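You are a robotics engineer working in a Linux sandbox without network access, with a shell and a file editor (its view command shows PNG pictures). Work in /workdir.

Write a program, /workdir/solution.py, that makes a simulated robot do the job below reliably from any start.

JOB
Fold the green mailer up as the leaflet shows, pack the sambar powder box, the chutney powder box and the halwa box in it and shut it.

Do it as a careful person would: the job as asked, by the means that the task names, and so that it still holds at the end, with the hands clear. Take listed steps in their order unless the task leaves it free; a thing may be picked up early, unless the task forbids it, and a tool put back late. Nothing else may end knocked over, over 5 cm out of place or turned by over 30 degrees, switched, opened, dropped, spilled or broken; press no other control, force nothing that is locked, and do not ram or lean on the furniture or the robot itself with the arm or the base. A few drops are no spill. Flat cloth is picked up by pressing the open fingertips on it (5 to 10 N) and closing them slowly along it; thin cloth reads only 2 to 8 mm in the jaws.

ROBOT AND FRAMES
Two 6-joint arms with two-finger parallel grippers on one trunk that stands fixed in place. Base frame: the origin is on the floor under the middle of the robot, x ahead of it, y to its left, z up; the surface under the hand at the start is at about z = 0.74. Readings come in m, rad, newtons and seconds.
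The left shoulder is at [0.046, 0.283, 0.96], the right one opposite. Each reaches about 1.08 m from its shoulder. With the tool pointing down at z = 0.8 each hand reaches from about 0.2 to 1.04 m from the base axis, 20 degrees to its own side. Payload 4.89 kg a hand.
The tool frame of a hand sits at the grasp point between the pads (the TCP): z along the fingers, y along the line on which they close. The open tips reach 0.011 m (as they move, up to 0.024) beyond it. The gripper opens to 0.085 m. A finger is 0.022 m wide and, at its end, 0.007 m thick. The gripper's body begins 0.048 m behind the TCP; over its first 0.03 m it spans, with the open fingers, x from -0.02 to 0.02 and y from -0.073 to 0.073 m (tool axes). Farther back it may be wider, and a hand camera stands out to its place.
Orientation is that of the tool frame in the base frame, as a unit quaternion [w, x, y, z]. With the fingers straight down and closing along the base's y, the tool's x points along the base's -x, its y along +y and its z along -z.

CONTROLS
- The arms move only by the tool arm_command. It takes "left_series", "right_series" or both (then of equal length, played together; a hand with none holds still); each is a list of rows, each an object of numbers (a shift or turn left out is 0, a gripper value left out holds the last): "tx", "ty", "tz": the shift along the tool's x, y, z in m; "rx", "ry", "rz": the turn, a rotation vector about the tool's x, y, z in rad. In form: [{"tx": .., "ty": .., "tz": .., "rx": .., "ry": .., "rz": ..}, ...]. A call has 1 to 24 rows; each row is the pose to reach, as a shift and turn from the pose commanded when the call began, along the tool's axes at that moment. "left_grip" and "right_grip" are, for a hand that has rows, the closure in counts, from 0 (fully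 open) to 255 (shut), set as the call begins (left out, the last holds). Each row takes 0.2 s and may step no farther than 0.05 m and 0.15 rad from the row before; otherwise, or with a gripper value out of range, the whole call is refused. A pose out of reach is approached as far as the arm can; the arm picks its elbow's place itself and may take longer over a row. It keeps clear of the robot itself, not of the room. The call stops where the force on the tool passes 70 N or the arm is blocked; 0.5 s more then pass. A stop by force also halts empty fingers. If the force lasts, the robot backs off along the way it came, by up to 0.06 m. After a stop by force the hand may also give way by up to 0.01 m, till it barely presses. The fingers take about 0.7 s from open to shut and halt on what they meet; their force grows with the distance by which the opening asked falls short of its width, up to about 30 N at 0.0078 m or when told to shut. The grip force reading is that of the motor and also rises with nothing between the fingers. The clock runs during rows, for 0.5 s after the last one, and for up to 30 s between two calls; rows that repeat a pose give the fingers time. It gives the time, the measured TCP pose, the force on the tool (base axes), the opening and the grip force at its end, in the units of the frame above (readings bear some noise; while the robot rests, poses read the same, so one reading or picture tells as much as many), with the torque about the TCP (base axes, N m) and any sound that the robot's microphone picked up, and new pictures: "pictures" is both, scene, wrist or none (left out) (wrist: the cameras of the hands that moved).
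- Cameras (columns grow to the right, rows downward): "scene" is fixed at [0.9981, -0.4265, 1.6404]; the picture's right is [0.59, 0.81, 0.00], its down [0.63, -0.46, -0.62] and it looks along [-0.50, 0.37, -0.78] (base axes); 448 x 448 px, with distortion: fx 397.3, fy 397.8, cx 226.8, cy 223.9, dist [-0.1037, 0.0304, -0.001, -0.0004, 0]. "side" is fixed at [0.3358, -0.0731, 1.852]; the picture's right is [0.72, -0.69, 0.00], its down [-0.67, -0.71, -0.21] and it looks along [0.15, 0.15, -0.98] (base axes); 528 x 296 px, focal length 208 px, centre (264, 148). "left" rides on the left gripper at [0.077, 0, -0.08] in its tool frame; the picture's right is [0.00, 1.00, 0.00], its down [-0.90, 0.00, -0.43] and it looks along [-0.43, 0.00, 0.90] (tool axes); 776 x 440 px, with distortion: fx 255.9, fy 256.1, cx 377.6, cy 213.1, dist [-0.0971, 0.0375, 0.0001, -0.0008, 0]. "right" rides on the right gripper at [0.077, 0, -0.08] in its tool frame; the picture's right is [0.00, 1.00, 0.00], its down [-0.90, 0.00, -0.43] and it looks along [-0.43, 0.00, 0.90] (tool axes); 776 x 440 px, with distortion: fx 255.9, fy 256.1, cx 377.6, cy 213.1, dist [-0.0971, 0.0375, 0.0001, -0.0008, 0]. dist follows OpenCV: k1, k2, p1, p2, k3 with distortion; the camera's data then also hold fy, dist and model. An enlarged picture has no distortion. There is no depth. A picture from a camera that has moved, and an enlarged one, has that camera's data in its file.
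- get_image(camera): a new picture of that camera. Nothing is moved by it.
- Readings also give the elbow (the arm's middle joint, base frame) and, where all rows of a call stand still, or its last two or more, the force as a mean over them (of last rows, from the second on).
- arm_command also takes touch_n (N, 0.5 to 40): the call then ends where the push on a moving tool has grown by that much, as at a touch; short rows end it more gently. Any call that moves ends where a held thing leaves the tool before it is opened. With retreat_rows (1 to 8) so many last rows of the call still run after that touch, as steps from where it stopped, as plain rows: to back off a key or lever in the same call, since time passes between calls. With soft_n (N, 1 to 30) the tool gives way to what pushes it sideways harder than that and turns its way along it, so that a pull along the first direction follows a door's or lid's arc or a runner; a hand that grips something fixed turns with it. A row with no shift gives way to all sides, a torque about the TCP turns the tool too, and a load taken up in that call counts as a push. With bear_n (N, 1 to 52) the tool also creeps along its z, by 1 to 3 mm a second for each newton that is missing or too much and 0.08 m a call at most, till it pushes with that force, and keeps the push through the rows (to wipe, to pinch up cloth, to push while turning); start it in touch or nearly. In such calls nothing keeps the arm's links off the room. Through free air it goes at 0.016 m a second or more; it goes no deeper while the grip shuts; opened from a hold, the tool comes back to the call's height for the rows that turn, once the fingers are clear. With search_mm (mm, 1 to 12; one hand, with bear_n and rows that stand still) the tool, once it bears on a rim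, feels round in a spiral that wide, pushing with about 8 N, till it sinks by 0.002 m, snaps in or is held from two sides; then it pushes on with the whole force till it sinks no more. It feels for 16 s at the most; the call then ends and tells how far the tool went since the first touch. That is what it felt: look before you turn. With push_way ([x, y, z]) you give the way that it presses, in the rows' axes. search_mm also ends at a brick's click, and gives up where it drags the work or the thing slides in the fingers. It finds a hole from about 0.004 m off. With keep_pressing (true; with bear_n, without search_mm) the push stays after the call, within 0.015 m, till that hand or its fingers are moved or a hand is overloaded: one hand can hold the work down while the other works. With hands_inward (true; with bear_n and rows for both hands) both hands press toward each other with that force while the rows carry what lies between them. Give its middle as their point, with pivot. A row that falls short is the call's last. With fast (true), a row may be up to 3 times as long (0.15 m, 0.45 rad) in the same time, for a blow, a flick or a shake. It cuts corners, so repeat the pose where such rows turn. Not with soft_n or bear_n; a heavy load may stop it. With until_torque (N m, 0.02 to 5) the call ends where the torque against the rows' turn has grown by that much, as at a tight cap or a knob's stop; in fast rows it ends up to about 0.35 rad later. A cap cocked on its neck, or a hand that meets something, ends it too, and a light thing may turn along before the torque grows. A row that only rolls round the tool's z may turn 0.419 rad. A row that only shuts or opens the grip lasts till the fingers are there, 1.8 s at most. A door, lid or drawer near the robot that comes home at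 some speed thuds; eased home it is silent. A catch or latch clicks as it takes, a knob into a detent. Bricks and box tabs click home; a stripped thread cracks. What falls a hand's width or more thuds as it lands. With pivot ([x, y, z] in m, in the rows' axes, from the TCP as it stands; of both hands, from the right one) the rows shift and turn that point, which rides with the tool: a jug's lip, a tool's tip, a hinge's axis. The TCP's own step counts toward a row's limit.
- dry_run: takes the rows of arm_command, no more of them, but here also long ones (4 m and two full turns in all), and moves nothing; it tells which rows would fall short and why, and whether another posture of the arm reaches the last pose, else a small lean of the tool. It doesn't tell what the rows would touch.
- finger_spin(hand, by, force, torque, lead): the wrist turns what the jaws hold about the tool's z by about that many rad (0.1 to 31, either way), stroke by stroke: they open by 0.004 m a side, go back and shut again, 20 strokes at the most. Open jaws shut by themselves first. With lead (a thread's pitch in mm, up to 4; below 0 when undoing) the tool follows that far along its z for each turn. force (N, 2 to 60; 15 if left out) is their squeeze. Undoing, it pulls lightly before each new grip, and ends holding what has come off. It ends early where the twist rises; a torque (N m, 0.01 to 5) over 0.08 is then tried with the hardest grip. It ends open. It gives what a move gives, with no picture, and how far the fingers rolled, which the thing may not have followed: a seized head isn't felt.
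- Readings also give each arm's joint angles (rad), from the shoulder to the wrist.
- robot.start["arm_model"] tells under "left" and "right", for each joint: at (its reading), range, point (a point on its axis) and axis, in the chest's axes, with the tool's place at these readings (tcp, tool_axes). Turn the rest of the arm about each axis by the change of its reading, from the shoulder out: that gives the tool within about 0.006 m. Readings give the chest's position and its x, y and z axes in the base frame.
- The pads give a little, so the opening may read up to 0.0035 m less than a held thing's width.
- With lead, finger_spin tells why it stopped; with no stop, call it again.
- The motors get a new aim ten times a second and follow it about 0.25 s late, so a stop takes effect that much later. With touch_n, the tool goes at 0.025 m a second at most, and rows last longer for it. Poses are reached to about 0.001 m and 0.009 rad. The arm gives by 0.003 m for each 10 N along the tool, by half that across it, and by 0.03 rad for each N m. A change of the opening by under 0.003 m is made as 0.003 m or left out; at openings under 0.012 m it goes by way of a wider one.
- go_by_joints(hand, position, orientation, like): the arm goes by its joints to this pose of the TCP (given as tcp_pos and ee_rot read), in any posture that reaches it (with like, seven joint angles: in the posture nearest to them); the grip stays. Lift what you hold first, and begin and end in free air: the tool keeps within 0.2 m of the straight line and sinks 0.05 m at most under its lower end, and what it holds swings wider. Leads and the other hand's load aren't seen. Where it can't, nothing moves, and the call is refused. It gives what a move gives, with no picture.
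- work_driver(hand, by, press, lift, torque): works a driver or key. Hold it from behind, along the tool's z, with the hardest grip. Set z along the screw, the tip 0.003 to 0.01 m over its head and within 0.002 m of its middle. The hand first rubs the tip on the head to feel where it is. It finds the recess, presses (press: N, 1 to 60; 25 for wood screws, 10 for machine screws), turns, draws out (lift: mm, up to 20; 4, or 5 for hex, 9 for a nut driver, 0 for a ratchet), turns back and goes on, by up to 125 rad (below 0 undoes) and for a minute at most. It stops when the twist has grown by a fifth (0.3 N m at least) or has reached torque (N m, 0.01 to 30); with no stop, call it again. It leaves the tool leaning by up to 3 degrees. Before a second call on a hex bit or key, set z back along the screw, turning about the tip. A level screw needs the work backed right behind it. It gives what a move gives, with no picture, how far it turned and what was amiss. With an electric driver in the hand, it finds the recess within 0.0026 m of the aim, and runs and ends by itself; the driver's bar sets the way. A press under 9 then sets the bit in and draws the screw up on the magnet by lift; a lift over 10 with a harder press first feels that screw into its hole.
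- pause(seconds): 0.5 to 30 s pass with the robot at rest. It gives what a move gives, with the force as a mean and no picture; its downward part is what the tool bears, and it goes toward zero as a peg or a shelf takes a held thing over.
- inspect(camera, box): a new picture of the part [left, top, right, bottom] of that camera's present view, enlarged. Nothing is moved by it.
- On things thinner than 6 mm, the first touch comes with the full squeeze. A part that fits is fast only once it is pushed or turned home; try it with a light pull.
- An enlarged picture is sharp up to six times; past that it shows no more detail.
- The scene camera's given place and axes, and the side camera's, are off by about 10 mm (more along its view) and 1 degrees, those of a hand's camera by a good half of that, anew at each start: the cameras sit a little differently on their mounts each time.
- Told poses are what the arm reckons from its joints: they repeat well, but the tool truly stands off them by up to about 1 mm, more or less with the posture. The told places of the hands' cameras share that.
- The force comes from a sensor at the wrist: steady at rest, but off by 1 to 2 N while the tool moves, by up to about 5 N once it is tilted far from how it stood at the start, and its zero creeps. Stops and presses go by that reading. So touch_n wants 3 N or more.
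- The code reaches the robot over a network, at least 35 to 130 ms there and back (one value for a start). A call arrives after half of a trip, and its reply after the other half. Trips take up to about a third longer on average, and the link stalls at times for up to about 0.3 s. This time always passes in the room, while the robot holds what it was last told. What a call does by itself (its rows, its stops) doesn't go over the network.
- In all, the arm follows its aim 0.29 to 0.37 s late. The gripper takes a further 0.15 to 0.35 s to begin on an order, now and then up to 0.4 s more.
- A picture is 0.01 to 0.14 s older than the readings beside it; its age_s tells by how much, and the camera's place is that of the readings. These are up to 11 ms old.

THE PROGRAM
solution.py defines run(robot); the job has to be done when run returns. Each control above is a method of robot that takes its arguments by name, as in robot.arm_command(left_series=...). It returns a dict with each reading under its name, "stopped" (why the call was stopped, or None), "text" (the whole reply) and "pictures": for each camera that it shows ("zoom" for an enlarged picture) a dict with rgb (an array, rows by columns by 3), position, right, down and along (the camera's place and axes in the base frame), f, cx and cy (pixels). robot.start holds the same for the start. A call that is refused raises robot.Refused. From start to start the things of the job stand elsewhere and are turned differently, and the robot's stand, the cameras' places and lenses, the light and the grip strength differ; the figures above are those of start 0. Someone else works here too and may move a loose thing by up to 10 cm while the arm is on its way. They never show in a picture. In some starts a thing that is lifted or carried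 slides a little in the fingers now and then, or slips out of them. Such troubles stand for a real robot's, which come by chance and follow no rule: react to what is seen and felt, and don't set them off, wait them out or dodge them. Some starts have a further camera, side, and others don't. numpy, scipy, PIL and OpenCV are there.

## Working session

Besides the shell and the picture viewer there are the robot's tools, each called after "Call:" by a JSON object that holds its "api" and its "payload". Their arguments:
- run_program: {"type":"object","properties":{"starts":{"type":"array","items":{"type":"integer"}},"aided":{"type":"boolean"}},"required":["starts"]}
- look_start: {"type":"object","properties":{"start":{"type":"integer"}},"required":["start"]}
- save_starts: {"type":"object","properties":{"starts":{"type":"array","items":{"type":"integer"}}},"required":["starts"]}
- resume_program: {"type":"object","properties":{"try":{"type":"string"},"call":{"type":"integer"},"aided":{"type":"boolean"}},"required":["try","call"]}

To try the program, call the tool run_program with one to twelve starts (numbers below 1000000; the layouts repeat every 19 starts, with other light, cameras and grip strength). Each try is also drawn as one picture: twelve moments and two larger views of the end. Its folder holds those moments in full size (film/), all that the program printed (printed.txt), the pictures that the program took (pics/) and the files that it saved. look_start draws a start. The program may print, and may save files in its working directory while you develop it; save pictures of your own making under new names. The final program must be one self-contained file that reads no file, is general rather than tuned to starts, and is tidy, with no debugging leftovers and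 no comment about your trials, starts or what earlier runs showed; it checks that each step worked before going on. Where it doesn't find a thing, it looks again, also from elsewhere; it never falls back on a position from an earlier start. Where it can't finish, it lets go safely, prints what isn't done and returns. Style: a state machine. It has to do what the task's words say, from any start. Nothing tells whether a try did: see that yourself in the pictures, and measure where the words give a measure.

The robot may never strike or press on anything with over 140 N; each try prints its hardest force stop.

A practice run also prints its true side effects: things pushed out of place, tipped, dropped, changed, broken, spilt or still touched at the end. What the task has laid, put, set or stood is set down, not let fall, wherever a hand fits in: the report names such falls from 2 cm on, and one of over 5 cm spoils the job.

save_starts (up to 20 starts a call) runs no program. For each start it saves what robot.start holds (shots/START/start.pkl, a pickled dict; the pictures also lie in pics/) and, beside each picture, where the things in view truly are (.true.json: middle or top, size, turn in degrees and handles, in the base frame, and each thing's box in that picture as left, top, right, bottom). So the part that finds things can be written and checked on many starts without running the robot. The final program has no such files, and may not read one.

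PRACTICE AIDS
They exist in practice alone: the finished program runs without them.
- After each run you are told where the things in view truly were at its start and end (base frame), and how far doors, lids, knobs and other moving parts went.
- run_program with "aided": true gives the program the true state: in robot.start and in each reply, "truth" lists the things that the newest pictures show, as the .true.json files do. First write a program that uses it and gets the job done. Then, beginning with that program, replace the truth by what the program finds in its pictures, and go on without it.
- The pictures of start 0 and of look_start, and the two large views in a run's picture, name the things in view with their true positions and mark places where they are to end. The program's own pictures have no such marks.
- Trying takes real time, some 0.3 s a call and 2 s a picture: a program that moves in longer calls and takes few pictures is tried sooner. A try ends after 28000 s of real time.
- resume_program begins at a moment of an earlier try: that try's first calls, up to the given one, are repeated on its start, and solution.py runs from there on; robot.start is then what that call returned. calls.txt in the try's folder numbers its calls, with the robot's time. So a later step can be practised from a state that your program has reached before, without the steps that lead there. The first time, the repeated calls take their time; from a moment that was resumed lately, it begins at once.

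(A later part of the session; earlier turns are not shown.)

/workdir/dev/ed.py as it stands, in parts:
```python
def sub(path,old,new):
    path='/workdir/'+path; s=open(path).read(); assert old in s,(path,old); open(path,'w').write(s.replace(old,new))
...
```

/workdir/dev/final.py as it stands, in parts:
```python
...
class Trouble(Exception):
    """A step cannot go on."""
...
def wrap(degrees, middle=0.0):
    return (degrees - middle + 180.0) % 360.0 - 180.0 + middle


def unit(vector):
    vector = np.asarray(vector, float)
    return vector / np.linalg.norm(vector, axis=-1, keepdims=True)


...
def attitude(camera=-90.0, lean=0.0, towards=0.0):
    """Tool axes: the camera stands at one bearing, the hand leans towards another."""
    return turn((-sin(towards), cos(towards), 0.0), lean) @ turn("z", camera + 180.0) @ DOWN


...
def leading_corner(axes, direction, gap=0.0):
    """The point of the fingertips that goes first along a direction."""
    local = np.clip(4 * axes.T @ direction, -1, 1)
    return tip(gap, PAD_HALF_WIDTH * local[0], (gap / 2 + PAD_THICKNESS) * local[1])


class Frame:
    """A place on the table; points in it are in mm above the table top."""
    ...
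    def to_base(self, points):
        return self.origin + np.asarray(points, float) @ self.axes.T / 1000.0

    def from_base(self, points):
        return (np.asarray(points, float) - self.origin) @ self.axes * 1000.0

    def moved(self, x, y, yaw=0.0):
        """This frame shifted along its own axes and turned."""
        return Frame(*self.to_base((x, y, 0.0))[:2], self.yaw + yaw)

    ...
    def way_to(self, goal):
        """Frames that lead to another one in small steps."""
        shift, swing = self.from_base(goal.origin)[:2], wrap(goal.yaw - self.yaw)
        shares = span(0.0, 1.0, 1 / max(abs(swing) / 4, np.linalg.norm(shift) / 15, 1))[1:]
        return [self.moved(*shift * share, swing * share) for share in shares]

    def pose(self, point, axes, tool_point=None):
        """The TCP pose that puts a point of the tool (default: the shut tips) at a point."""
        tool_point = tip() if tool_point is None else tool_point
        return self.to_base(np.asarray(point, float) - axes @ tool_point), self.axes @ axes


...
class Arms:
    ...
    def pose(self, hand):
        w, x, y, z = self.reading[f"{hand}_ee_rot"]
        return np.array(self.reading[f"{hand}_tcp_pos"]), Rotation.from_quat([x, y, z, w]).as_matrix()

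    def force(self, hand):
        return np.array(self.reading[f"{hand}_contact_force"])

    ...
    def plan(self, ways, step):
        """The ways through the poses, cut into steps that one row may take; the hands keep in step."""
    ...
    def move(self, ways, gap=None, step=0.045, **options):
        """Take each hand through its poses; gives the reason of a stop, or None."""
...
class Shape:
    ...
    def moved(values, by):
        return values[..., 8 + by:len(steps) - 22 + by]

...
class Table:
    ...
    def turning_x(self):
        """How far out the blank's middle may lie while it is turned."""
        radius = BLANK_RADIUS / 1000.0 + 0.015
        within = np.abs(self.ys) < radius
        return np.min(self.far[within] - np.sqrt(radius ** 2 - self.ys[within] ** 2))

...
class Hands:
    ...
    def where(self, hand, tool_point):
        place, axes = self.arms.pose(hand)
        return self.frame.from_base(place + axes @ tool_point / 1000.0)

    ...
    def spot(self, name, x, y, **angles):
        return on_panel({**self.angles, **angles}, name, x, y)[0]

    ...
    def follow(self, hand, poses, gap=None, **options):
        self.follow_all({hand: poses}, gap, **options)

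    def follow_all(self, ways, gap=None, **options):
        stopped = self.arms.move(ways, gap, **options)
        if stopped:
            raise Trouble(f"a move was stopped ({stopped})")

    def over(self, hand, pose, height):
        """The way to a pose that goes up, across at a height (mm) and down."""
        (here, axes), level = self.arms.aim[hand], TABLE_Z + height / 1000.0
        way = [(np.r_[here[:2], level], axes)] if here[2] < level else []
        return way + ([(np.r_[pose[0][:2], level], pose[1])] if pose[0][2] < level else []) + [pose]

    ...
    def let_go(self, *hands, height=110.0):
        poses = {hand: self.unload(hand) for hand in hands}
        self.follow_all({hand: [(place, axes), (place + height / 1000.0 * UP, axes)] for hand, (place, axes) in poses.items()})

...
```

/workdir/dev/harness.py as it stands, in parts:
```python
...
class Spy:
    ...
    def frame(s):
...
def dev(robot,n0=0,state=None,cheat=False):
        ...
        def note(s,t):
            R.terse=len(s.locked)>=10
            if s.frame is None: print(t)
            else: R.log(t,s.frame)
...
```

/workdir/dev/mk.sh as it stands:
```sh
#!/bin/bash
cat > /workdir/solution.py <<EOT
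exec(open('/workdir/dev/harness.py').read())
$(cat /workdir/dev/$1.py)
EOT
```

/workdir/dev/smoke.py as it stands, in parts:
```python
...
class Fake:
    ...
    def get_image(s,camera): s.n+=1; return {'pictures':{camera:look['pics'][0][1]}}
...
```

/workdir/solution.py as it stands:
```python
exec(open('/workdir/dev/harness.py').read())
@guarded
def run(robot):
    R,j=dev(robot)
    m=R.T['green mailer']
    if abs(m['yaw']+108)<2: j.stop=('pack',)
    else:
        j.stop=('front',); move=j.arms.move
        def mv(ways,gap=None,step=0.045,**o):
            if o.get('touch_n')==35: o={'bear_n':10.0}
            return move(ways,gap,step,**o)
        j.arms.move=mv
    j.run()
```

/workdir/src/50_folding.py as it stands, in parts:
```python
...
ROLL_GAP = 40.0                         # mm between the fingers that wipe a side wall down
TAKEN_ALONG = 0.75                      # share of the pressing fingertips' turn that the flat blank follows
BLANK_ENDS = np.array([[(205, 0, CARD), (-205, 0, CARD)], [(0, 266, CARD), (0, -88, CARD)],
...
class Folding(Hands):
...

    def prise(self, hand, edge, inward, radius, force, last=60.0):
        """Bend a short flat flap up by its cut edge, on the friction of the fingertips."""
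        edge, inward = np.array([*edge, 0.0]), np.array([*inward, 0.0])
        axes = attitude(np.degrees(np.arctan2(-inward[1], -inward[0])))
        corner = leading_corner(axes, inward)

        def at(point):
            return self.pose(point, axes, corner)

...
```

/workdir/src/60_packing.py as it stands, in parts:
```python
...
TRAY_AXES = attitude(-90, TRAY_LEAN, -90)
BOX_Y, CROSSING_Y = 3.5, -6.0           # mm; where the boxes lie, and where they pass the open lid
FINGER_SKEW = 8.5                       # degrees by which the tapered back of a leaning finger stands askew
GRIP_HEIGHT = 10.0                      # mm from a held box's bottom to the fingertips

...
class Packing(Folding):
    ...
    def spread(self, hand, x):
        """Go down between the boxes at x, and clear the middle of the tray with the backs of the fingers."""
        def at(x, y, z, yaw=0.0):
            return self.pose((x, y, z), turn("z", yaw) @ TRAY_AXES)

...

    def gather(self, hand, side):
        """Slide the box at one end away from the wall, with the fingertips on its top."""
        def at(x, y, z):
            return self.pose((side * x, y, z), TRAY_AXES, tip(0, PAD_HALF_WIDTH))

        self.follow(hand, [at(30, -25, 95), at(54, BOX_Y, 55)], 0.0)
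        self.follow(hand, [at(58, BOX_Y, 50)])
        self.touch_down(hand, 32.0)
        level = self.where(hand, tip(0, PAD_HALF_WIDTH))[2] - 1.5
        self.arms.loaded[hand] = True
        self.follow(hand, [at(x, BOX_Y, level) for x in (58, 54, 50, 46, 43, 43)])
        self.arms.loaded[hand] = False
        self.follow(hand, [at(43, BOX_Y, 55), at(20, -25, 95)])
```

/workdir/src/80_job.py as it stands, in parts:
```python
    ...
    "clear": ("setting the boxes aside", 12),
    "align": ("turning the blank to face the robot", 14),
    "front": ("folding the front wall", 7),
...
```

```bash
cd /workdir && cp dev/good_054.py solution.py && cat runs/055_start101/log.txt | cut -c1-330 | head -60; echo; cat runs/054_start101/printed.txt | cut -c1-300; echo; cat runs/054_start103/printed.txt | cut -c1-300; cat runs/054_start107/printed.txt | cut -c1-300
```

```text
== survey at call 0, 0 s
[12] surveyed 0.96 near 0.190 far 0.730 turning 0.457 | L[ 0.5 -0.2 -0.7] R[0.7 0.3 1.7] | d[0.2 0.1] 0.0 t0 | 
== clear at call 12, 14 s
[15] sambar seen [ 0.3 -0.5] 0.0 contrast 0.81 | L[-0.  -0.3  0.7] R[ 1.2 -0.   2.6] | d[0.2 0. ] 0.0 t0 | 
[19] sambar seen [-0.1 -1.9] 0.5 contrast 0.49 | L[0.2 0.1 0.3] R[0.8 0.3 2.4] | d[0.2 0. ] 0.0 t0 | 
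[20] gripped 52.1 lean 15.0 | L[-0.1 -0.3  1. ] R[0.6 0.1 2.4] | d[0.2 0. ] 0.0 t0 | 
[23] down [ -96.  -327.5   10.2] | L[-0.2  0.1  1. ] R[1. 1. 2.] | d[0.2 0.1] 0.0 t0 | 
[29] look2  q0.96 0.487 0.068 -173 err[-0.7 -0.3] -0.0 
== clear at call 29, 39 s
== align at call 33, 45 s
[38] slid | L[-3.7  1.6 10.4] R[ 4.1 -1.9 10.5] | d[-16.3   0.9] 5.2 t0 | 
[43] look2  q0.99 0.432 0.045 -127 err[ 0.  -0.3] 0.1 
== align at call 43, 68 s
  !! call 47 stopped in row 18 (right hand): the force on the tool passed its limit at 70 N (the readings are from after the stop); the commanded pose is now the measured one
While turning the blank to face the robot: a move was stopped (stopped in row 18 (right hand): the force on the tool passed its limit at 70 N (the readings are from after the stop); the commanded pose is now the measured one)
[47] recover | L[0.9 0.  0.8] R[0.2 0.9 1.1] | d[ 58.7 -23.3] 25.8 t0 | 
[55] look2  q0.99 0.378 0.011 -101 err[ 0.1 -0.3] -0.0 
== align at call 55, 92 s
  !! call 58 stopped in row 6 (right hand): the force on the tool passed its limit at 70 N (the readings are from after the stop); the commanded pose is now the measured one
While turning the blank to face the robot: a move was stopped (stopped in row 6 (right hand): the force on the tool passed its limit at 70 N (the readings are from after the stop); the commanded pose is now the measured one)
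[58] recover | L[-0.2  1.1  1.9] R[-0.  -0.9  3.6] | d[1.3 3.1] -0.2 t0 | 
[66] look2  q0.99 0.382 0.010 -101 err[ 0.1 -0.4] 0.0 
== align at call 66, 113 s
[69] slid | L[-1.4 -4.2 11.5] R[ 0.3 -5.  10.8] | d[ -0.  -19.3] -2.6 t0 | 
[74] look2  q0.99 0.396 -0.000 -93 err[-0.3 -0.5] 0.0 
== align at call 74, 127 s
[77] slid | L[-1.2  3.5  8.2] R[-0.8 -4.4  7.8] | d[-0.  -5.1] -0.5 t0 | 
[82] look2  q0.99 0.410 -0.000 -90 err[-0.1 -0.6] 0.0 
== align at call 82, 139 s
== front at call 82, 139 s
EXIT

While turning the blank to face the robot: a move was stopped (stopped in row 20 (right hand): the force on the tool changed by as much as was asked; the commanded pose now lies on the row's line, as far along as the tool got)
While turning the blank to face the robot: a move was stopped (stopped in row 12 (right hand): the force on the tool changed by as much as was asked; the commanded pose now lies on the row's line, as far along as the tool got)
While turning the blank to face the robot: a move was stopped (stopped in row 15 (right hand): the force on the tool changed by as much as was asked; the commanded pose now lies on the row's line, as far along as the tool got)
While turning the blank to face the robot: a move was stopped (stopped in row 12 (right hand): the force on the tool changed by as much as was asked; the commanded pose now lies on the row's line, as far along as the tool got)
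While turning the blank to face the robot: a move was stopped (stopped in row 8 (right hand): the force on the tool changed by as much as was asked; the commanded pose now lies on the row's line, as far along as the tool got)
The mailer is folded, packed and shut.

While turning the blank to face the robot: a move was stopped (stopped in row 13 (right hand): the force on the tool changed by as much as was asked; the commanded pose now lies on the row's line, as far along as the tool got)
While turning the blank to face the robot: a move was stopped (stopped in row 5 (right hand): the force on the tool changed by as much as was asked; the commanded pose now lies on the row's line, as far along as the tool got)
The mailer is folded, packed and shut.
While turning the blank to face the robot: a move was stopped (stopped in row 22 (left hand): the force on the tool changed by as much as was asked; the commanded pose now lies on the row's line, as far along as the tool got)
While turning the blank to face the robot: a move was stopped (stopped in row 24 (left hand): the force on the tool changed by as much as was asked; the commanded pose now lies on the row's line, as far along as the tool got)
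The mailer is folded, packed and shut.
```

```bash
cd /workdir && sed -n 1,60p runs/054_start101/calls.txt | cut -c1-220; grep -n "class Table" -A 95 src/30_seeing.py
```

```text
1 2.9 s arm_command
2 4.0 s pause
3 4.0 s get_image
4 4.1 s get_image
5 7.6 s arm_command
6 8.6 s pause
7 8.7 s get_image
8 8.7 s get_image
9 12.5 s arm_command
10 13.5 s pause
11 13.6 s get_image
12 13.6 s get_image
13 19.5 s arm_command
14 20.5 s pause
15 20.6 s get_image
16 21.6 s arm_command
17 23.2 s arm_command
18 24.3 s pause
19 24.3 s get_image
20 26.5 s arm_command
21 29.0 s arm_command
22 29.9 s arm_command
23 31.3 s arm_command
24 32.6 s arm_command
25 33.5 s arm_command
26 37.7 s arm_command
27 38.7 s pause
28 38.8 s get_image
29 38.8 s get_image
30 41.0 s arm_command
31 42.1 s pause
32 42.1 s get_image
33 44.7 s arm_command
34 48.0 s arm_command
35 49.2 s arm_command
36 55.0 s arm_command
37 60.5 s arm_command
38 62.4 s arm_command
39 63.9 s arm_command
40 67.0 s arm_command
41 68.0 s pause
42 68.0 s get_image
43 68.1 s get_image
44 71.3 s arm_command
45 72.5 s arm_command
46 77.2 s arm_command
47 78.8 s arm_command
48 80.3 s arm_command
49 81.8 s arm_command
50 83.3 s arm_command
51 85.9 s arm_command
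52 87.0 s pause
53 87.0 s get_image
54 87.1 s get_image
55 90.3 s arm_command
56 91.5 s arm_command
57 94.5 s arm_command
58 96.1 s arm_command
59 97.6 s arm_command
60 99.2 s arm_command
308:class Table:
309-    """A map of the table top: where it ends, and where the leaflet's stand takes up room."""
310-
311-    STEP = 0.005
312-
313-    def __init__(self, views, frame, boxes):
314-        self.xs, self.ys = np.arange(0.15, 1.05, self.STEP), np.arange(-0.6, 0.6, self.STEP)
315-        self.cells = grid(self.xs, self.ys, [TABLE_Z])[:, :, 0]
316-        from_blank = self.from_blank(frame)
317-        top = (from_blank < 0.008) | (self.from_boxes(boxes) < 0.06)
318-        for view in views:
319-            rgb = view.colours(self.cells)
320-            plain = ~is_robot(rgb) & (greenness(rgb) < 0.0)
321-            beside = plain & (from_blank > 0.01) & (from_blank < 0.06)
322-            if beside.any():
323-                red, yellow = np.moveaxis(chroma(rgb) - np.median(chroma(rgb[beside]), 0), -1, 0)
324-                wood = plain & (red + yellow > -0.12) & (np.abs(red - yellow) < 0.2)
325-                top |= cv2.medianBlur(wood.astype(np.uint8), 5) > 0
326-        self.top = cv2.morphologyEx(top.astype(np.uint8), cv2.MORPH_CLOSE, np.ones((5, 5))) > 0
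327-        middle = np.searchsorted(self.xs, frame.to_base(MIDDLE)[0])
328-        on_top = self.top[:middle, np.abs(self.ys) < 0.4].mean(1) > 0.6
329-        self.near = self.xs[middle - np.argmin(np.r_[on_top[::-1], False])]
330-        self.far = self.xs[middle - 1 + np.argmin(np.pad(self.top[middle:], ((0, 1), (0, 0))), 0)]
331-
332-    def distance_to(self, mask):
333-        return cv2.distanceTransform((~mask).astype(np.uint8), cv2.DIST_L2, 5) * self.STEP
334-
335-    def from_blank(self, frame):
336-        spot = np.clip(frame.from_base(self.cells)[..., :2] + CHART_ORIGIN, 0, CHART_SIZE - 1).astype(int)
337-        return self.distance_to(CHARTS.any(0)[spot[..., 1], spot[..., 0]])
338-
339-    def from_boxes(self, boxes):
340-        distances = [np.linalg.norm(self.cells - box.origin, axis=-1) for box in boxes]
341-        return np.min([np.ones(self.cells.shape[:2]), *distances], 0)
342-
343-    def place(self, wanted, in_front, behind):
344-        """A working place on the middle line, with room (m) towards the robot and towards the leaflet."""
345-        return Frame(min(max(wanted, self.near + in_front), self.far[np.abs(self.ys) < 0.12].min() - behind), 0.0, -90.0)
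346-
347-    def turning_x(self):
348-        """How far out the blank's middle may lie while it is turned."""
349-        radius = BLANK_RADIUS / 1000.0 + 0.015
350-        within = np.abs(self.ys) < radius
351-        return np.min(self.far[within] - np.sqrt(radius ** 2 - self.ys[within] ** 2))
352-
353-    def parking(self, box, others, frame):
354-        """The free spot beside the working room that is nearest to a box."""
355-        free = ((self.distance_to(~self.top) > 0.07) & (self.from_boxes(others) > 0.125) & (self.from_blank(frame) > 0.07)
356-                & (self.cells[..., 1] * np.sign(box.y) > WORKING_HALF_WIDTH + 0.03) & (np.abs(self.cells[..., 0] - 0.6) < 0.16))
357-        if not free.any():
358-            raise Trouble("there is no room to set a box aside")
359-        spots = self.cells[free]
360-        return Frame(*spots[np.argmin(np.linalg.norm(spots - box.origin, axis=-1))][:2], -90.0)
```

```bash
cd /workdir && cat > dev/t3.py <<'EOF'
@guarded
def run(robot):
    R,j=dev(robot,43,'055_start101')
    j.stop=('front',); move=j.arms.move; cnt=[0]
    def mv(ways,gap=None,step=0.045,**o):
        if o.get('touch_n')==35:
            plans=j.arms.plan(ways,step); n=len(plans['left']); print('rows',n)
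            for i in range(0,n,3):
                r=move({h:p[i:i+3] for h,p in plans.items()},None,0.02,touch_n=30.0)
                print(i,*[f"{h[0]} p{(j.arms.pose(h)[0]-[0,0,.74])*1000} e{(j.arms.pose(h)[0]-j.arms.aim[h][0])*1000} F{j.arms.force(h)}" for h in HANDS], np.round(R.last['right_joint angles'],2).tolist())
                if r: print(r[:50]); raise SystemExit
            raise SystemExit
        return move(ways,gap,step,**o)
    j.arms.move=mv
    j.run('align')
EOF
bash dev/mk.sh t3
```

```text
(no output)
```

Call:
{"api": "resume_program", "payload": {"try": "055_start101", "call": 43, "aided": true}}

```text
start 101: the program ran to its end; ended at 81 s after 8 calls; force stops 0; side effects: parcel right inner is still touched; parcel left inner is still touched; picture: runs/056_start101/film.png
truly, at the start (base frame, m): green mailer middle [0.487, 0.069, 0.741], turned -173.0 degrees; sambar powder box middle [0.415, 0.256, 0.75], turned 151.0 degrees; green mailer inside top [0.488, 0.065, 0.743], turned -173.0 degrees; chutney powder box middle [0.417, 0.399, 0.75], turned -63.0 degrees; halwa box middle [0.337, -0.437, 0.75], turned 161.0 degrees; green mailer tuck flap middle [0.518, -0.199, 0.741], turned to -0.0 degrees (shut 90.0, open 0.0); green mailer lid middle [0.508, -0.112, 0.741], turned to -0.0 degrees (shut 90.0, open 0.0); green mailer left front ear middle [0.608, 0.174, 0.741], turned to -0.0 degrees (shut 90.0, open 0.0); green mailer left lid wing middle [0.628, -0.1, 0.741], turned to 0.0 degrees (shut 90.0, open 0.0); green mailer back wall middle [0.498, -0.023, 0.741], turned to -0.0 degrees (shut 90.0, open 0.0); green mailer right lid wing middle [0.388, -0.127, 0.741], turned to 0.0 degrees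 (shut 90.0, open 0.0); green mailer left back ear middle [0.629, -0.006, 0.741], turned to 0.0 degrees (shut 90.0, open 0.0); green mailer front wall middle [0.477, 0.16, 0.741], turned to 0.0 degrees (shut 90.0, open 0.0); leaflet middle [0.83, -0.116, 0.873], turned -91.0 degrees; green mailer right back ear middle [0.366, -0.036, 0.741], turned to 0.0 degrees (shut 90.0, open 0.0); green mailer left outer wall middle [0.626, 0.085, 0.741], turned to -0.0 degrees (shut 90.0, open 0.0)
truly, at the end (base frame, m): green mailer middle [0.416, 0.034, 0.741], turned -119.0 degrees; sambar powder box middle [0.546, 0.405, 0.75], turned -180.0 degrees; green mailer inside top [0.419, 0.032, 0.743], turned -119.0 degrees; chutney powder box middle [0.417, 0.399, 0.75], turned -63.0 degrees; halwa box middle [0.337, -0.437, 0.75], turned 161.0 degrees; green mailer left wall top middle [0.501, 0.187, 0.742], turned to -0.2 degrees (shut 90.0, open 0.0); green mailer right inner wall middle [0.315, -0.149, 0.741], turned to 0.1 degrees (shut 90.0, open 0.0); green mailer left inner wall middle [0.517, 0.217, 0.741], turned to 0.2 degrees (shut 90.0, open 0.0); green mailer right wall top middle [0.331, -0.119, 0.742], turned to -0.1 degrees (shut 90.0, open 0.0); green mailer left outer wall middle [0.484, 0.157, 0.742], turned to 0.0 degrees (shut 90.0, open 0.0); green mailer right outer wall middle [0.348, -0.088, 0.742], turned to 0.0 degrees (shut 90.0, open 0.0); green mailer left front ear middle [0.401, 0.194, 0.742], turned to 0.1 degrees (shut 90.0, open 0.0); green mailer right back ear middle [0.431, -0.125, 0.742], turned to 0.1 degrees (shut 90.0, open 0.0); green mailer left back ear middle [0.559, 0.106, 0.742], turned to 0.1 degrees (shut 90.0, open 0.0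); green mailer right front ear middle [0.273, -0.037, 0.742], turned to 0.1 degrees (shut 90.0, open 0.0); green mailer right lid wing middle [0.518, -0.16, 0.742], turned to 0.0 degrees (shut 90.0, open 0.0)
truly, parts that move: green mailer tuck flap turns from 90 (shut) to 0 (open) degrees: -0 at the start, -0 to 0.2 on the way, 0.2 at the end; green mailer lid turns from 90 (shut) to 0 (open) degrees: -0 at the start, -0 to -0 on the way, -0 at the end; green mailer left front ear turns from 90 (shut) to 0 (open) degrees: -0 at the start, -0 to 0.1 on the way, 0.1 at the end; green mailer left lid wing turns from 90 (shut) to 0 (open) degrees: 0 at the start, 0 to 0.1 on the way, 0.1 at the end; green mailer back wall turns from 90 (shut) to 0 (open) degrees: -0 at the start, -0 to -0 on the way, 0 at the end; green mailer right lid wing turns from 90 (shut) to 0 (open) degrees: 0 at the start, 0 to 0 on the way, 0 at the end; green mailer left back ear turns from 90 (shut) to 0 (open) degrees: 0 at the start, 0 to 0.1 on the way, 0.1 at the end; green mailer front wall turns from 90 (shut) to 0 (open) degrees: 0 at the start, 0 to 0 on the way, -0 at the end
```

```bash
cd /workdir && cat runs/056_start101/log.txt | cut -c1-260
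```

```text
== align at call 43, 68 s
rows 49
0 l p[551.5 209.1  26.6] e[ 2.5 -0.1  3.6] F[ 3.6 -1.1  8.9] r p[ 306.4 -119.4   26.9] e[1.9 0.5 3.9] F[ 3.5 -0.1  6.7] [0.53, 0.27, 0.0, 2.48, 2.75, 1.57, 0.43]
3 l p[540.4 205.9  26.8] e[1.1 1.6 3.8] F[0.5 4.6 9.8] r p[ 295.9 -123.2   26.7] e[1.  1.7 3.7] F[0.5 3.1 8.3] [0.54, 0.25, 0.0, 2.5, 2.76, 1.57, 0.43]
6 l p[537.5 196.1  26.6] e[2.5 0.1 3.6] F[4.5 1.3 8.8] r p[ 297.2 -137.    26.6] e[-0.7  1.2  3.6] F[-4.2  2.9 11.2] [0.5, 0.24, 0.0, 2.53, 2.76, 1.57, 0.38]
9 l p[524.5 200.5  26.7] e[ 2.5 -0.2  3.7] F[ 3.7 -1.3  8.8] r p[ 306.4 -147.9   26.7] e[-0.9  0.4  3.7] F[-5.3  1.7 12.8] [0.46, 0.23, 0.0, 2.54, 2.77, 1.56, 0.27]
12 l p[511.1 204.6  26.6] e[2.4 0.1 3.6] F[4.6 0.7 8.1] r p[ 316.2 -156.7   26.6] e[-1.2  1.1  3.6] F[-5.5  1.9 13.7] [0.42, 0.23, 0.0, 2.53, 2.77, 1.56, 0.17]
15 l p[499.8 206.7  26.8] e[0. 0. 0.] F[0.  0.4 0.5] r p[ 326.3 -165.2   26.7] e[0. 0. 0.] F[ 0.  -0.8  1.4] [0.39, 0.23, 0.0, 2.53, 2.77, 1.57, 0.08]
stopped in row 3 (right hand): the force on the to
EXIT
```

```bash
cd /workdir && cat > dev/t3.py <<'EOF'
def slide(self, goal, lean, depth, touch=30.0):
        missing = wrap(goal.yaw - self.frame.yaw) / TAKEN_ALONG
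        swing = missing / max(1, np.ceil(abs(missing) / 56.0))
        start, end = self.frame.to_base(MIDDLE), goal.to_base(MIDDLE)
        turning = min(end[0], self.table.turning_x()) if abs(swing) > 12 else end[0]
        corner = (turning, start[1]) if turning < start[0] else (start[0], end[1])
        stops = [Frame(*start[:2], -swing / 2), Frame(*corner, -swing / 2), Frame(turning, end[1], -swing / 2),
                 Frame(turning, end[1], swing / 2)] + [Frame(*end[:2], swing / 2)] * int(swing == missing)
        pairs = stops[0].from_base(self.frame.to_base(BLANK_ENDS))
        ends = max(pairs, key=lambda pair: abs(unit(pair[0] - pair[1])[1]))
        spots = dict(zip(HANDS, sorted(ends, key=lambda spot: -spot[1])))
        def pressing(hand, frame, z):
            axes = attitude(-150 * SIDES[hand], lean, 30 * SIDES[hand])
            return frame.pose(spots[hand] + z * UP, axes, leading_corner(axes, -UP))
        self.follow_all({hand: self.over(hand, pressing(hand, stops[0], 20), 60.0)
                         + [pressing(hand, stops[0], z) for z in (9, 5)] for hand in HANDS}, 0.0)
        if not self.arms.move({hand: [pressing(hand, stops[0], -7)] for hand in HANDS}, touch_n=4.0):
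            raise Trouble("the hands felt nothing under them")
        self.arms.loaded = dict.fromkeys(HANDS, True)
        frames = stops[:1] * 2 + [frame for one, two in zip(stops, stops[1:]) for frame in one.way_to(two)]
        r=self.arms.move({hand: [pressing(hand, frame, -depth) for frame in frames] for hand in HANDS}, step=0.006, touch_n=touch)
        F=[self.arms.force(h) for h in HANDS]
        self.let_go(*HANDS,height=50.)
        return r,swing,F
@guarded
def run(robot):
    R,j=dev(robot,43,'055_start101')
    def true():
        R.get_image(camera='scene'); j.frame=R.frame(); return j.frame
    base=true()
    def about(yaw):
        m=np.array([0.44,0.01,0]); return Frame(m[0],m[1],yaw).moved(*-MIDDLE[:2])
    for lean,depth in ((20,4),(0,2),(20,2),(0,4)):
        for goal in (-92,-130,-92,-130):
            y0=j.frame.yaw
            r,swing,F=slide(j,about(goal),lean,depth); true()
            print(lean,depth,f'{y0:.0f}->{j.frame.yaw:.0f} swing {swing:.0f} took {wrap(j.frame.yaw-y0)/swing:.2f}',j.frame.to_base(MIDDLE)[:2]*1000,*F,r and r[:34],{k:round(v) for k,v in R.fresh.items() if abs(v)>2})
EOF
bash dev/mk.sh t3
```

```text
(no output)
```

Call:
{"api": "resume_program", "payload": {"try": "055_start101", "call": 43, "aided": true}}

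```text
start 101: the program ran to its end; ended at 224 s after 85 calls; force stops 0; side effects: none; picture: runs/057_start101/film.png
truly, at the start (base frame, m): green mailer middle [0.487, 0.069, 0.741], turned -173.0 degrees; sambar powder box middle [0.415, 0.256, 0.75], turned 151.0 degrees; green mailer inside top [0.488, 0.065, 0.743], turned -173.0 degrees; chutney powder box middle [0.417, 0.399, 0.75], turned -63.0 degrees; halwa box middle [0.337, -0.437, 0.75], turned 161.0 degrees; green mailer tuck flap middle [0.518, -0.199, 0.741], turned to -0.0 degrees (shut 90.0, open 0.0); green mailer lid middle [0.508, -0.112, 0.741], turned to -0.0 degrees (shut 90.0, open 0.0); green mailer left front ear middle [0.608, 0.174, 0.741], turned to -0.0 degrees (shut 90.0, open 0.0); green mailer left lid wing middle [0.628, -0.1, 0.741], turned to 0.0 degrees (shut 90.0, open 0.0); green mailer back wall middle [0.498, -0.023, 0.741], turned to -0.0 degrees (shut 90.0, open 0.0); green mailer right lid wing middle [0.388, -0.127, 0.741], turned to 0.0 degrees (shut 90.0, open 0.0); green mailer left back ear middle [0.629, -0.006, 0.741], turned to 0.0 degrees (shut 90.0, open 0.0); green mailer front wall middle [0.477, 0.16, 0.741], turned to 0.0 degrees (shut 90.0, open 0.0); leaflet middle [0.83, -0.116, 0.873], turned -91.0 degrees; green mailer right back ear middle [0.366, -0.036, 0.741], turned to 0.0 degrees (shut 90.0, open 0.0); green mailer left outer wall middle [0.626, 0.085, 0.741], turned to -0.0 degrees (shut 90.0, open 0.0)
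truly, at the end (base frame, m): green mailer middle [0.402, 0.042, 0.742], turned -130.0 degrees; sambar powder box middle [0.546, 0.405, 0.75], turned -180.0 degrees; green mailer inside top [0.405, 0.039, 0.743], turned -130.0 degrees; chutney powder box middle [0.417, 0.399, 0.75], turned -63.0 degrees; halwa box middle [0.337, -0.437, 0.75], turned 161.0 degrees; green mailer left front ear middle [0.418, 0.201, 0.742], turned to 0.0 degrees (shut 90.0, open 0.0); green mailer right lid wing middle [0.464, -0.169, 0.742], turned to 0.0 degrees (shut 90.0, open 0.0); green mailer left outer wall middle [0.492, 0.149, 0.742], turned to 0.0 degrees (shut 90.0, open 0.0); green mailer left wall top middle [0.515, 0.175, 0.742], turned to -0.1 degrees (shut 90.0, open 0.0); green mailer right back ear middle [0.386, -0.118, 0.742], turned to 0.1 degrees (shut 90.0, open 0.0); green mailer left inner wall middle [0.537, 0.201, 0.742], turned to 0.1 degrees (shut 90.0, open 0.0); green mailer lid middle [0.541, -0.076, 0.742], turned to 0.0 degrees (shut 90.0, open 0.0); green mailer front wall middle [0.332, 0.101, 0.741], turned to 0.0 degrees (shut 90.0, open 0.0); green mailer tuck flap middle [0.607, -0.132, 0.742], turned to 0.2 degrees (shut 90.0, open 0.0); green mailer back wall middle [0.472, -0.018, 0.742], turned to -0.0 degrees (shut 90.0, open 0.0); green mailer left back ear middle [0.556, 0.084, 0.742], turned to 0.1 degrees (shut 90.0, open 0.0)
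truly, parts that move: green mailer tuck flap turns from 90 (shut) to 0 (open) degrees: -0 at the start, -0 to 0.2 on the way, 0.2 at the end; green mailer lid turns from 90 (shut) to 0 (open) degrees: -0 at the start, -0 to 0.1 on the way, 0 at the end; green mailer left front ear turns from 90 (shut) to 0 (open) degrees: -0 at the start, -0.1 to 0.1 on the way, 0 at the end; green mailer left lid wing turns from 90 (shut) to 0 (open) degrees: 0 at the start, 0 to 0.1 on the way, 0.1 at the end; green mailer back wall turns from 90 (shut) to 0 (open) degrees: -0 at the start, -0.1 to -0 on the way, -0 at the end; green mailer right lid wing turns from 90 (shut) to 0 (open) degrees: 0 at the start, 0 to 0.1 on the way, 0 at the end; green mailer left back ear turns from 90 (shut) to 0 (open) degrees: 0 at the start, 0 to 0.1 on the way, 0.1 at the end; green mailer front wall turns from 90 (shut) to 0 (open) degrees: 0 at the start, 0 to 0.1 on the way, 0 at the end
```

```bash
cd /workdir && cat runs/057_start101/log.txt | cut -c1-260
```

```text
20 4 -127->-117 swing 46 took 0.21 [447.   17.2] [0.4 0.2 0.4] [1.1 0.  0.4] stopped in row 23 (right hand): th {}
20 4 -117->-132 swing -17 took 0.86 [440.4  10.4] [-5.   0.1 11.6] [4.1 0.  9.2] None {}
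20 4 -132->-108 swing 53 took 0.46 [434.4  12.9] [ 0.5 -0.3 -0.5] [1.1 0.1 1.7] stopped in row 10 (right hand): th {}
20 4 -108->-135 swing -30 took 0.90 [439.6   9.9] [-5.4  0.  12.4] [4.3 0.6 8. ] None {}
0 2 -135->-111 swing 28 took 0.82 [442.3  11.2] [3.1 2.2 7.6] [-2.1 -1.3  5.9] None {}
0 2 -111->-118 swing -25 took 0.25 [429.8   7.6] [ 0.  -0.1  0.3] [-1.   1.   3.4] stopped in row 13 (left hand): the {}
0 2 -118->-112 swing 34 took 0.17 [422.4   8.5] [-2.2  0.1  4.2] [ 0.8 -1.2  5.9] stopped in row 19 (right hand): th {}
0 2 -112->-111 swing -24 took -0.03 [426.6   9.1] [2.  0.2 3.1] [0.7 0.  1.8] stopped in row 7 (left hand): the  {}
20 2 -111->-94 swing 26 took 0.66 [430.7   7.9] [ 4.2 -1.5  5.6] [-3.2  2.2  7.8] None {}
20 2 -94->-135 swing -48 took 0.86 [438.3   8.8] [-2.7 -0.3  6. ] [2.7 1.2 4. ] None {}
20 2 -135->-111 swing 29 took 0.82 [445.4  12.8] [3.6 0.2 6. ] [-2.5 -2.3  7.3] None {}
20 2 -111->-131 swing -25 took 0.80 [437.4   9.1] [-1.3  0.4  3.7] [2.7 1.8 4.9] None {}
0 4 -131->-123 swing 52 took 0.17 [439.6  12.5] [ 0.5 -0.3  0.5] [ 0.7 -0.2  2.2] stopped in row 18 (right hand): th {}
0 4 -123->-131 swing -10 took 0.89 [440.6   9.1] [-6.6  0.  15.3] [3.8 0.3 9. ] None {}
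0 4 -131->-128 swing 52 took 0.07 [441.   11.1] [ 0.5 -0.3  0.1] [-0.8 -0.8  4.3] stopped in row 11 (right hand): th {}
0 4 -128->-130 swing -3 took 0.84 [440.    9.4] [-4.9  1.3 12.9] [ 5.2 -1.3  9.2] None {}
```

```bash
cd /workdir && python - <<'EOF'
t=open('dev/t3.py').read()
t=t.replace("for lean,depth in ((20,4),(0,2),(20,2),(0,4)):\n        for goal in (-92,-130,-92,-130):","for lean,depth in ((32,2.5),(22,2),(32,4)):\n        for goal in (-90,-130,-90,-50,-90,-130):")
t=t.replace("m=np.array([0.44,0.01,0])","m=np.array([0.43,0.0,0])")
open('dev/t3.py','w').write(t)
EOF
bash dev/mk.sh t3
```

```text
(no output)
```

Call:
{"api": "resume_program", "payload": {"try": "055_start101", "call": 43, "aided": true}}

```text
start 101: the program ran to its end; ended at 281 s after 102 calls; force stops 0; side effects: none; picture: runs/058_start101/film.png
truly, at the start (base frame, m): green mailer middle [0.487, 0.069, 0.741], turned -173.0 degrees; sambar powder box middle [0.415, 0.256, 0.75], turned 151.0 degrees; green mailer inside top [0.488, 0.065, 0.743], turned -173.0 degrees; chutney powder box middle [0.417, 0.399, 0.75], turned -63.0 degrees; halwa box middle [0.337, -0.437, 0.75], turned 161.0 degrees; green mailer tuck flap middle [0.518, -0.199, 0.741], turned to -0.0 degrees (shut 90.0, open 0.0); green mailer lid middle [0.508, -0.112, 0.741], turned to -0.0 degrees (shut 90.0, open 0.0); green mailer left front ear middle [0.608, 0.174, 0.741], turned to -0.0 degrees (shut 90.0, open 0.0); green mailer left lid wing middle [0.628, -0.1, 0.741], turned to 0.0 degrees (shut 90.0, open 0.0); green mailer back wall middle [0.498, -0.023, 0.741], turned to -0.0 degrees (shut 90.0, open 0.0); green mailer right lid wing middle [0.388, -0.127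, 0.741], turned to 0.0 degrees (shut 90.0, open 0.0); green mailer left back ear middle [0.629, -0.006, 0.741], turned to 0.0 degrees (shut 90.0, open 0.0); green mailer front wall middle [0.477, 0.16, 0.741], turned to 0.0 degrees (shut 90.0, open 0.0); leaflet middle [0.83, -0.116, 0.873], turned -91.0 degrees; green mailer right back ear middle [0.366, -0.036, 0.741], turned to 0.0 degrees (shut 90.0, open 0.0); green mailer left outer wall middle [0.626, 0.085, 0.741], turned to -0.0 degrees (shut 90.0, open 0.0)
truly, at the end (base frame, m): green mailer middle [0.376, 0.017, 0.742], turned -105.0 degrees; sambar powder box middle [0.546, 0.405, 0.75], turned -180.0 degrees; green mailer inside top [0.38, 0.016, 0.743], turned -105.0 degrees; chutney powder box middle [0.417, 0.399, 0.75], turned -63.0 degrees; halwa box middle [0.337, -0.437, 0.75], turned 161.0 degrees; green mailer right inner wall middle [0.321, -0.185, 0.741], turned to 0.2 degrees (shut 90.0, open 0.0); green mailer right wall top middle [0.33, -0.152, 0.742], turned to -0.2 degrees (shut 90.0, open 0.0); green mailer left inner wall middle [0.431, 0.218, 0.741], turned to 0.1 degrees (shut 90.0, open 0.0); green mailer left wall top middle [0.422, 0.185, 0.742], turned to -0.1 degrees (shut 90.0, open 0.0); green mailer right outer wall middle [0.339, -0.118, 0.742], turned to 0.0 degrees (shut 90.0, open 0.0); green mailer left outer wall middle [0.413, 0.152, 0.742], turned to 0.0 degrees (shut 90.0, open 0.0); green mailer left back ear middle [0.498, 0.12, 0.742], turned to 0.1 degrees (shut 90.0, open 0.0); green mailer right front ear middle [0.254, -0.087, 0.742], turned to 0.2 degrees (shut 90.0, open 0.0); green mailer right back ear middle [0.429, -0.135, 0.742], turned to 0.1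 degrees (shut 90.0, open 0.0); green mailer left front ear middle [0.324, 0.168, 0.742], turned to 0.0 degrees (shut 90.0, open 0.0); green mailer left lid wing middle [0.585, 0.084, 0.742], turned to 0.1 degrees (shut 90.0, open 0.0)
truly, parts that move: green mailer tuck flap turns from 90 (shut) to 0 (open) degrees: -0 at the start, -0 to 0.3 on the way, 0.3 at the end; green mailer lid turns from 90 (shut) to 0 (open) degrees: -0 at the start, -0 to -0 on the way, 0 at the end; green mailer left front ear turns from 90 (shut) to 0 (open) degrees: -0 at the start, -0.1 to 0.1 on the way, 0 at the end; green mailer left lid wing turns from 90 (shut) to 0 (open) degrees: 0 at the start, 0 to 0.1 on the way, 0.1 at the end; green mailer back wall turns from 90 (shut) to 0 (open) degrees: -0 at the start, -0.1 to -0 on the way, -0 at the end; green mailer right lid wing turns from 90 (shut) to 0 (open) degrees: 0 at the start, -0.1 to 0.1 on the way, 0 at the end; green mailer left back ear turns from 90 (shut) to 0 (open) degrees: 0 at the start, 0 to 0.1 on the way, 0.1 at the end; green mailer front wall turns from 90 (shut) to 0 (open) degrees: 0 at the start, 0 to 0.1 on the way, 0 at the end
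```

```bash
cd /workdir && cat runs/058_start101/log.txt | cut -c1-260
```

```text
32 2.5 -127->-110 swing 49 took 0.34 [433.4  10.5] [-2.6  0.7  4.6] [ 1.9 -0.1  7.1] stopped in row 12 (right hand): th {}
32 2.5 -110->-133 swing -27 took 0.87 [428.6   1. ] [-3.1 -1.4  5.8] [2.6 2.8 6.2] None {}
32 2.5 -133->-109 swing 29 took 0.84 [433.1   3.3] [4.6 2.1 9.7] [-3.5 -0.3  9.1] None {}
32 2.5 -109->-81 swing 39 took 0.72 [420.9  -2.5] [3.6 1.4 6.2] [-3.3  0.2  8.8] None {}
32 2.5 -81->-89 swing -12 took 0.66 [426.3   0.2] [-3.4 -2.9  9.2] [2.7 0.5 5.5] None {}
32 2.5 -89->-138 swing -55 took 0.90 [428.5  -0.3] [-2.5  0.1  5.5] [3.3 2.4 5.2] None {}
22 2 -138->-112 swing 32 took 0.83 [435.6   3.3] [3.7 0.8 6.2] [-2.4 -1.6  6.9] None {}
22 2 -112->-132 swing -25 took 0.82 [429.   -0.2] [-3.5  0.6  8. ] [3.4 2.  5.6] None {}
22 2 -132->-102 swing 56 took 0.54 [407.7  -6.1] [ 0.9 -0.2  0.5] [ 0.2 -0.3  1. ] None {}
22 2 -102->-78 swing 35 took 0.68 [417.   -9.1] [3.7 0.5 6.5] [-4.2  0.9  8.5] None {}
22 2 -78->-87 swing -15 took 0.58 [421.1  -1.6] [-3.1 -2.8  6.6] [3.2 0.3 6.3] None {}
22 2 -87->-106 swing -28 took 0.67 [423.4   3.7] [-2.4  0.2  5.5] [ 3.5 -0.4  6.4] None {}
32 4 -106->-92 swing 22 took 0.67 [423.5  -0.1] [ 6.8 -0.2 10.3] [-5.1  2.4 14.3] None {}
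32 4 -92->-139 swing -51 took 0.92 [426.1  -0.4] [-3.9 -0.5  8.4] [ 5.   2.3 10.2] None {}
32 4 -139->-110 swing 32 took 0.88 [433.2   3. ] [ 6.3  2.6 12. ] [-5.7 -1.8 14.3] None {}
32 4 -110->-81 swing 40 took 0.73 [421.4  -1.6] [5.2 2.3 8.6] [-5.7 -0.8 14.7] None {}
32 4 -81->-85 swing -12 took 0.33 [427.1  -0. ] [ 1.   0.2 -0.9] [-0.3  0.4  0.8] stopped in row 11 (left hand): the {}
32 4 -85->-105 swing -30 took 0.68 [424.2   3.5] [-4.1 -0.9  8.7] [ 4.4 -0.8 11.9] None {}
```

```bash
cd /workdir && cat dev/ed.py && python - <<'EOF'
exec(open('/workdir/dev/ed.py').read())
p='src/50_folding.py'; t=open(p).read()
a=t.index('        def pressing(hand, frame, z):'); b=t.index('    def prise(')
t=t[:a]+'''        axes = {hand: attitude(-150 * side, SLIDE_LEAN, 30 * side) for hand, side in SIDES.items()}
        tips = {hand: leading_corner(axes[hand], -UP) for hand in HANDS}

        def pressing(hand, frame, z):
            return frame.pose(spots[hand] + (z - CARD) * UP, axes[hand], tips[hand])

        self.follow_all({hand: self.over(hand, pressing(hand, stops[0], 23), 120.0)
                         + [pressing(hand, stops[0], z) for z in (12, 8, 6, 4, 2, 0, -1)] for hand in HANDS}, 0.0)
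        levels = {hand: self.where(hand, tips[hand])[2] for hand in HANDS}
        self.note(f"levels {levels['left']:.1f} {levels['right']:.1f}")
        if not all(0.0 < level < 2 * CARD for level in levels.values()):
            raise Trouble("the fingertips are not on the blank")
        self.arms.loaded = dict.fromkeys(HANDS, True)
        frames = stops[:1] * 2 + [frame for one, two in zip(stops, stops[1:]) for frame in one.way_to(two)]
        ways = {hand: [pressing(hand, frame, levels[hand] - 1.8) for frame in frames] for hand in HANDS}
        stopped = self.arms.move(ways, step=0.006, touch_n=30.0)
        self.note(f"stroke {stopped and stopped[:40]}")
        reached = frames[np.argmin([np.linalg.norm(place - self.arms.pose("left")[0]) for place, _ in ways["left"]])]
        yaw = self.frame.yaw + TAKEN_ALONG * (reached.yaw - stops[0].yaw)
        self.frame = Frame(reached.x, reached.y, yaw).moved(*-MIDDLE[:2])
        self.note("slid")
        self.let_go(*HANDS)

'''+t[b:]
t=t.replace('''sorted(ends, key=lambda spot: -spot[1])))

        axes''','''sorted(ends, key=lambda spot: -spot[1])))
        axes''').replace('''        stopped = self.arms.move(ways, step=0.006, touch_n=30.0)
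        self.note(f"stroke {stopped and stopped[:40]}")
''','''        self.arms.move(ways, step=0.006, touch_n=30.0)
        self.note(f"stroke {(self.arms.reading['stopped'] or '')[:40]}")
''')
t=t.replace('''TAKEN_ALONG = 0.75 ''','''SLIDE_LEAN = 22.0                       # degrees by which the hands that slide the blank lean outwards, so as not to dig in
TAKEN_ALONG = 0.75 ''')
open(p,'w').write(t)
p='src/60_packing.py'; t=open(p).read()
t=t.replace('''FINGER_SKEW = 8.5                       # degrees by which the tapered back of a leaning finger stands askew
''','')
a=t.index('        def at(x, y, z, yaw=0.0):'); b=t.index('    def gather(')
t=t[:a]+'''        def at(x, z, y=BOX_Y + 4.5):
            return self.pose((x, y, z), TRAY_AXES)

        self.follow(hand, [at(x, 95, -25), at(x, 40), at(x, 30)], 0.0)
        self.follow(hand, [at(x, 17), at(-21.5, 17), at(21.5, 17), at(0, 17)], touch_n=14.0)
        self.follow(hand, [at(0, 35), at(0, 95, -25)])

'''+t[b:]
open(p,'w').write(t)
p='src/80_job.py'; t=open(p).read()
t=t.replace('''"turning the blank to face the robot", 14)''','''"turning the blank to face the robot", 20)''')
open(p,'w').write(t)
EOF
sed -n 1,50p src/50_folding.py; cat dev/t4.py; cat dev/sum.py; cat dev/out.sh
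```

```text
def sub(path,old,new):
    path='/workdir/'+path; s=open(path).read(); assert old in s,(path,old); open(path,'w').write(s.replace(old,new))
def between(path,a,b,new):
    path='/workdir/'+path; s=open(path).read(); i=s.index(a); k=s.index(b,i) if b else len(s); open(path,'w').write(s[:i]+new+s[k:])
# ---------------------------------------------------------------- folding

DWELL = 6.0                             # s for which a fold is kept, so that it takes its set
ROLL_TILT = 12.0                        # degrees by which the hand that rolls a side wall leans to the front
ROLL_GAP = 40.0                         # mm between the fingers that wipe a side wall down
SLIDE_LEAN = 22.0                       # degrees by which the hands that slide the blank lean outwards, so as not to dig in
TAKEN_ALONG = 0.75                      # share of the pressing fingertips' turn that the flat blank follows
BLANK_ENDS = np.array([[(205, 0, CARD), (-205, 0, CARD)], [(0, 266, CARD), (0, -88, CARD)],
                       [(120, 190, CARD), (-130, -88, CARD)], [(-120, 190, CARD), (130, -88, CARD)]])


class Folding(Hands):
    """The moves that make the tray."""

    def slide_blank(self, goal):
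        """Press on two far ends of the flat blank, and take it one stroke towards a goal."""
        missing = wrap(goal.yaw - self.frame.yaw) / TAKEN_ALONG
        swing = missing / max(1, np.ceil(abs(missing) / 56.0))
        start, end = self.frame.to_base(MIDDLE), goal.to_base(MIDDLE)
        turning = min(end[0], self.table.turning_x()) if abs(swing) > 12 else end[0]
        corner = (turning, start[1]) if turning < start[0] else (start[0], end[1])
        stops = [Frame(*start[:2], -swing / 2), Frame(*corner, -swing / 2), Frame(turning, end[1], -swing / 2),
                 Frame(turning, end[1], swing / 2)] + [Frame(*end[:2], swing / 2)] * int(swing == missing)
        pairs = stops[0].from_base(self.frame.to_base(BLANK_ENDS))
        ends = max(pairs, key=lambda pair: abs(unit(pair[0] - pair[1])[1]))
        spots = dict(zip(HANDS, sorted(ends, key=lambda spot: -spot[1])))
        axes = {hand: attitude(-150 * side, SLIDE_LEAN, 30 * side) for hand, side in SIDES.items()}
        tips = {hand: leading_corner(axes[hand], -UP) for hand in HANDS}

        def pressing(hand, frame, z):
            return frame.pose(spots[hand] + (z - CARD) * UP, axes[hand], tips[hand])

        self.follow_all({hand: self.over(hand, pressing(hand, stops[0], 23), 120.0)
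                         + [pressing(hand, stops[0], z) for z in (12, 8, 6, 4, 2, 0, -1)] for hand in HANDS}, 0.0)
        levels = {hand: self.where(hand, tips[hand])[2] for hand in HANDS}
        self.note(f"levels {levels['left']:.1f} {levels['right']:.1f}")
        if not all(0.0 < level < 2 * CARD for level in levels.values()):
            raise Trouble("the fingertips are not on the blank")
        self.arms.loaded = dict.fromkeys(HANDS, True)
        frames = stops[:1] * 2 + [frame for one, two in zip(stops, stops[1:]) for frame in one.way_to(two)]
        ways = {hand: [pressing(hand, frame, levels[hand] - 1.8) for frame in frames] for hand in HANDS}
        self.arms.move(ways, step=0.006, touch_n=30.0)
        self.note(f"stroke {(self.arms.reading['stopped'] or '')[:40]}")
        reached = frames[np.argmin([np.linalg.norm(place - self.arms.pose("left")[0]) for place, _ in ways["left"]])]
        yaw = self.frame.yaw + TAKEN_ALONG * (reached.yaw - stops[0].yaw)
        self.frame = Frame(reached.x, reached.y, yaw).moved(*-MIDDLE[:2])
        self.note("slid")
        self.let_go(*HANDS)

    def prise(self, hand, edge, inward, radius, force, last=60.0):
@guarded
def run(robot):
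    R,j=dev(robot); j.run()
"""short account of the newest runs"""
import sys,glob,re,collections
pre=sys.argv[1] if sys.argv[1:] else sorted(glob.glob('/workdir/runs/*'))[-1].split('/')[-1][:3]
for d in sorted(glob.glob(f'/workdir/runs/{pre}*')):
    L=open(d+'/log.txt').read().splitlines(); c=collections.Counter(l.split()[1] for l in L if l.startswith('=='))
    print('#',d.split('/')[-1],' '.join(f'{k}{v}' for k,v in c.items()),'|',L[-1][:70])
    E=[];n=0
    for l in L:
        m=re.search(r'\[(\d+)\] look(\d) (FAILED)? q([\d.]+).*err\[\s*(\S+)\s+(\S+?)\s*\] (\S+)(.*)',l)
        if m:
            e=max(abs(float(m[5])),abs(float(m[6]))); E.append((int(m[2]),e,float(m[4])))
            bad=[x for x in re.findall(r'(\w+)=(-?\d+)\((-?\d+)\)',m[8]) if abs(int(x[1])-int(x[2]))>6]
            if m[3] or e>(3 if m[2]=='2' else 7) or bad: n+=1; n<7 and print('  ',l[:150])
        elif re.search(r'While|!!|SHORT|thud|Traceback|Error|TROUBLE',l): n+=1; n<12 and print('  ',l[:170])
    if E: print('   q min',*[f'{min([q for k,e,q in E if k==v] or [0]):.2f}' for v in (2,1)],'presses',sum('pressed, gap' in l for l in L),re.findall(r'[LR][IT]=\d+',' '.join([l for l in L if 'rolled' in l][-1:])))
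#!/bin/bash
d=$(ls -d /workdir/runs/${3:-}* | tail -1); echo $d; cut -c1-${2:-200} $d/log.txt | head -${1:-120}
```

```bash
cd /workdir && python - <<'EOF'
exec(open('/workdir/dev/ed.py').read())
sub('src/50_folding.py','''BLANK_ENDS = np.array([[(205, 0, CARD), (-205, 0, CARD)], [(0, 266, CARD), (0, -88, CARD)],
                       [(120, 190, CARD), (-130, -88, CARD)], [(-120, 190, CARD), (130, -88, CARD)]])''',
'''BLANK_ENDS = np.array([[(205, 0, 0), (-205, 0, 0)], [(0, 266, 0), (0, -88, 0)],
                       [(120, 190, 0), (-130, -88, 0)], [(-120, 190, 0), (130, -88, 0)]])''')
sub('src/50_folding.py','spots[hand] + (z - CARD) * UP','spots[hand] + z * UP')
EOF
bash dev/mk.sh t4
```

```text
(no output)
```

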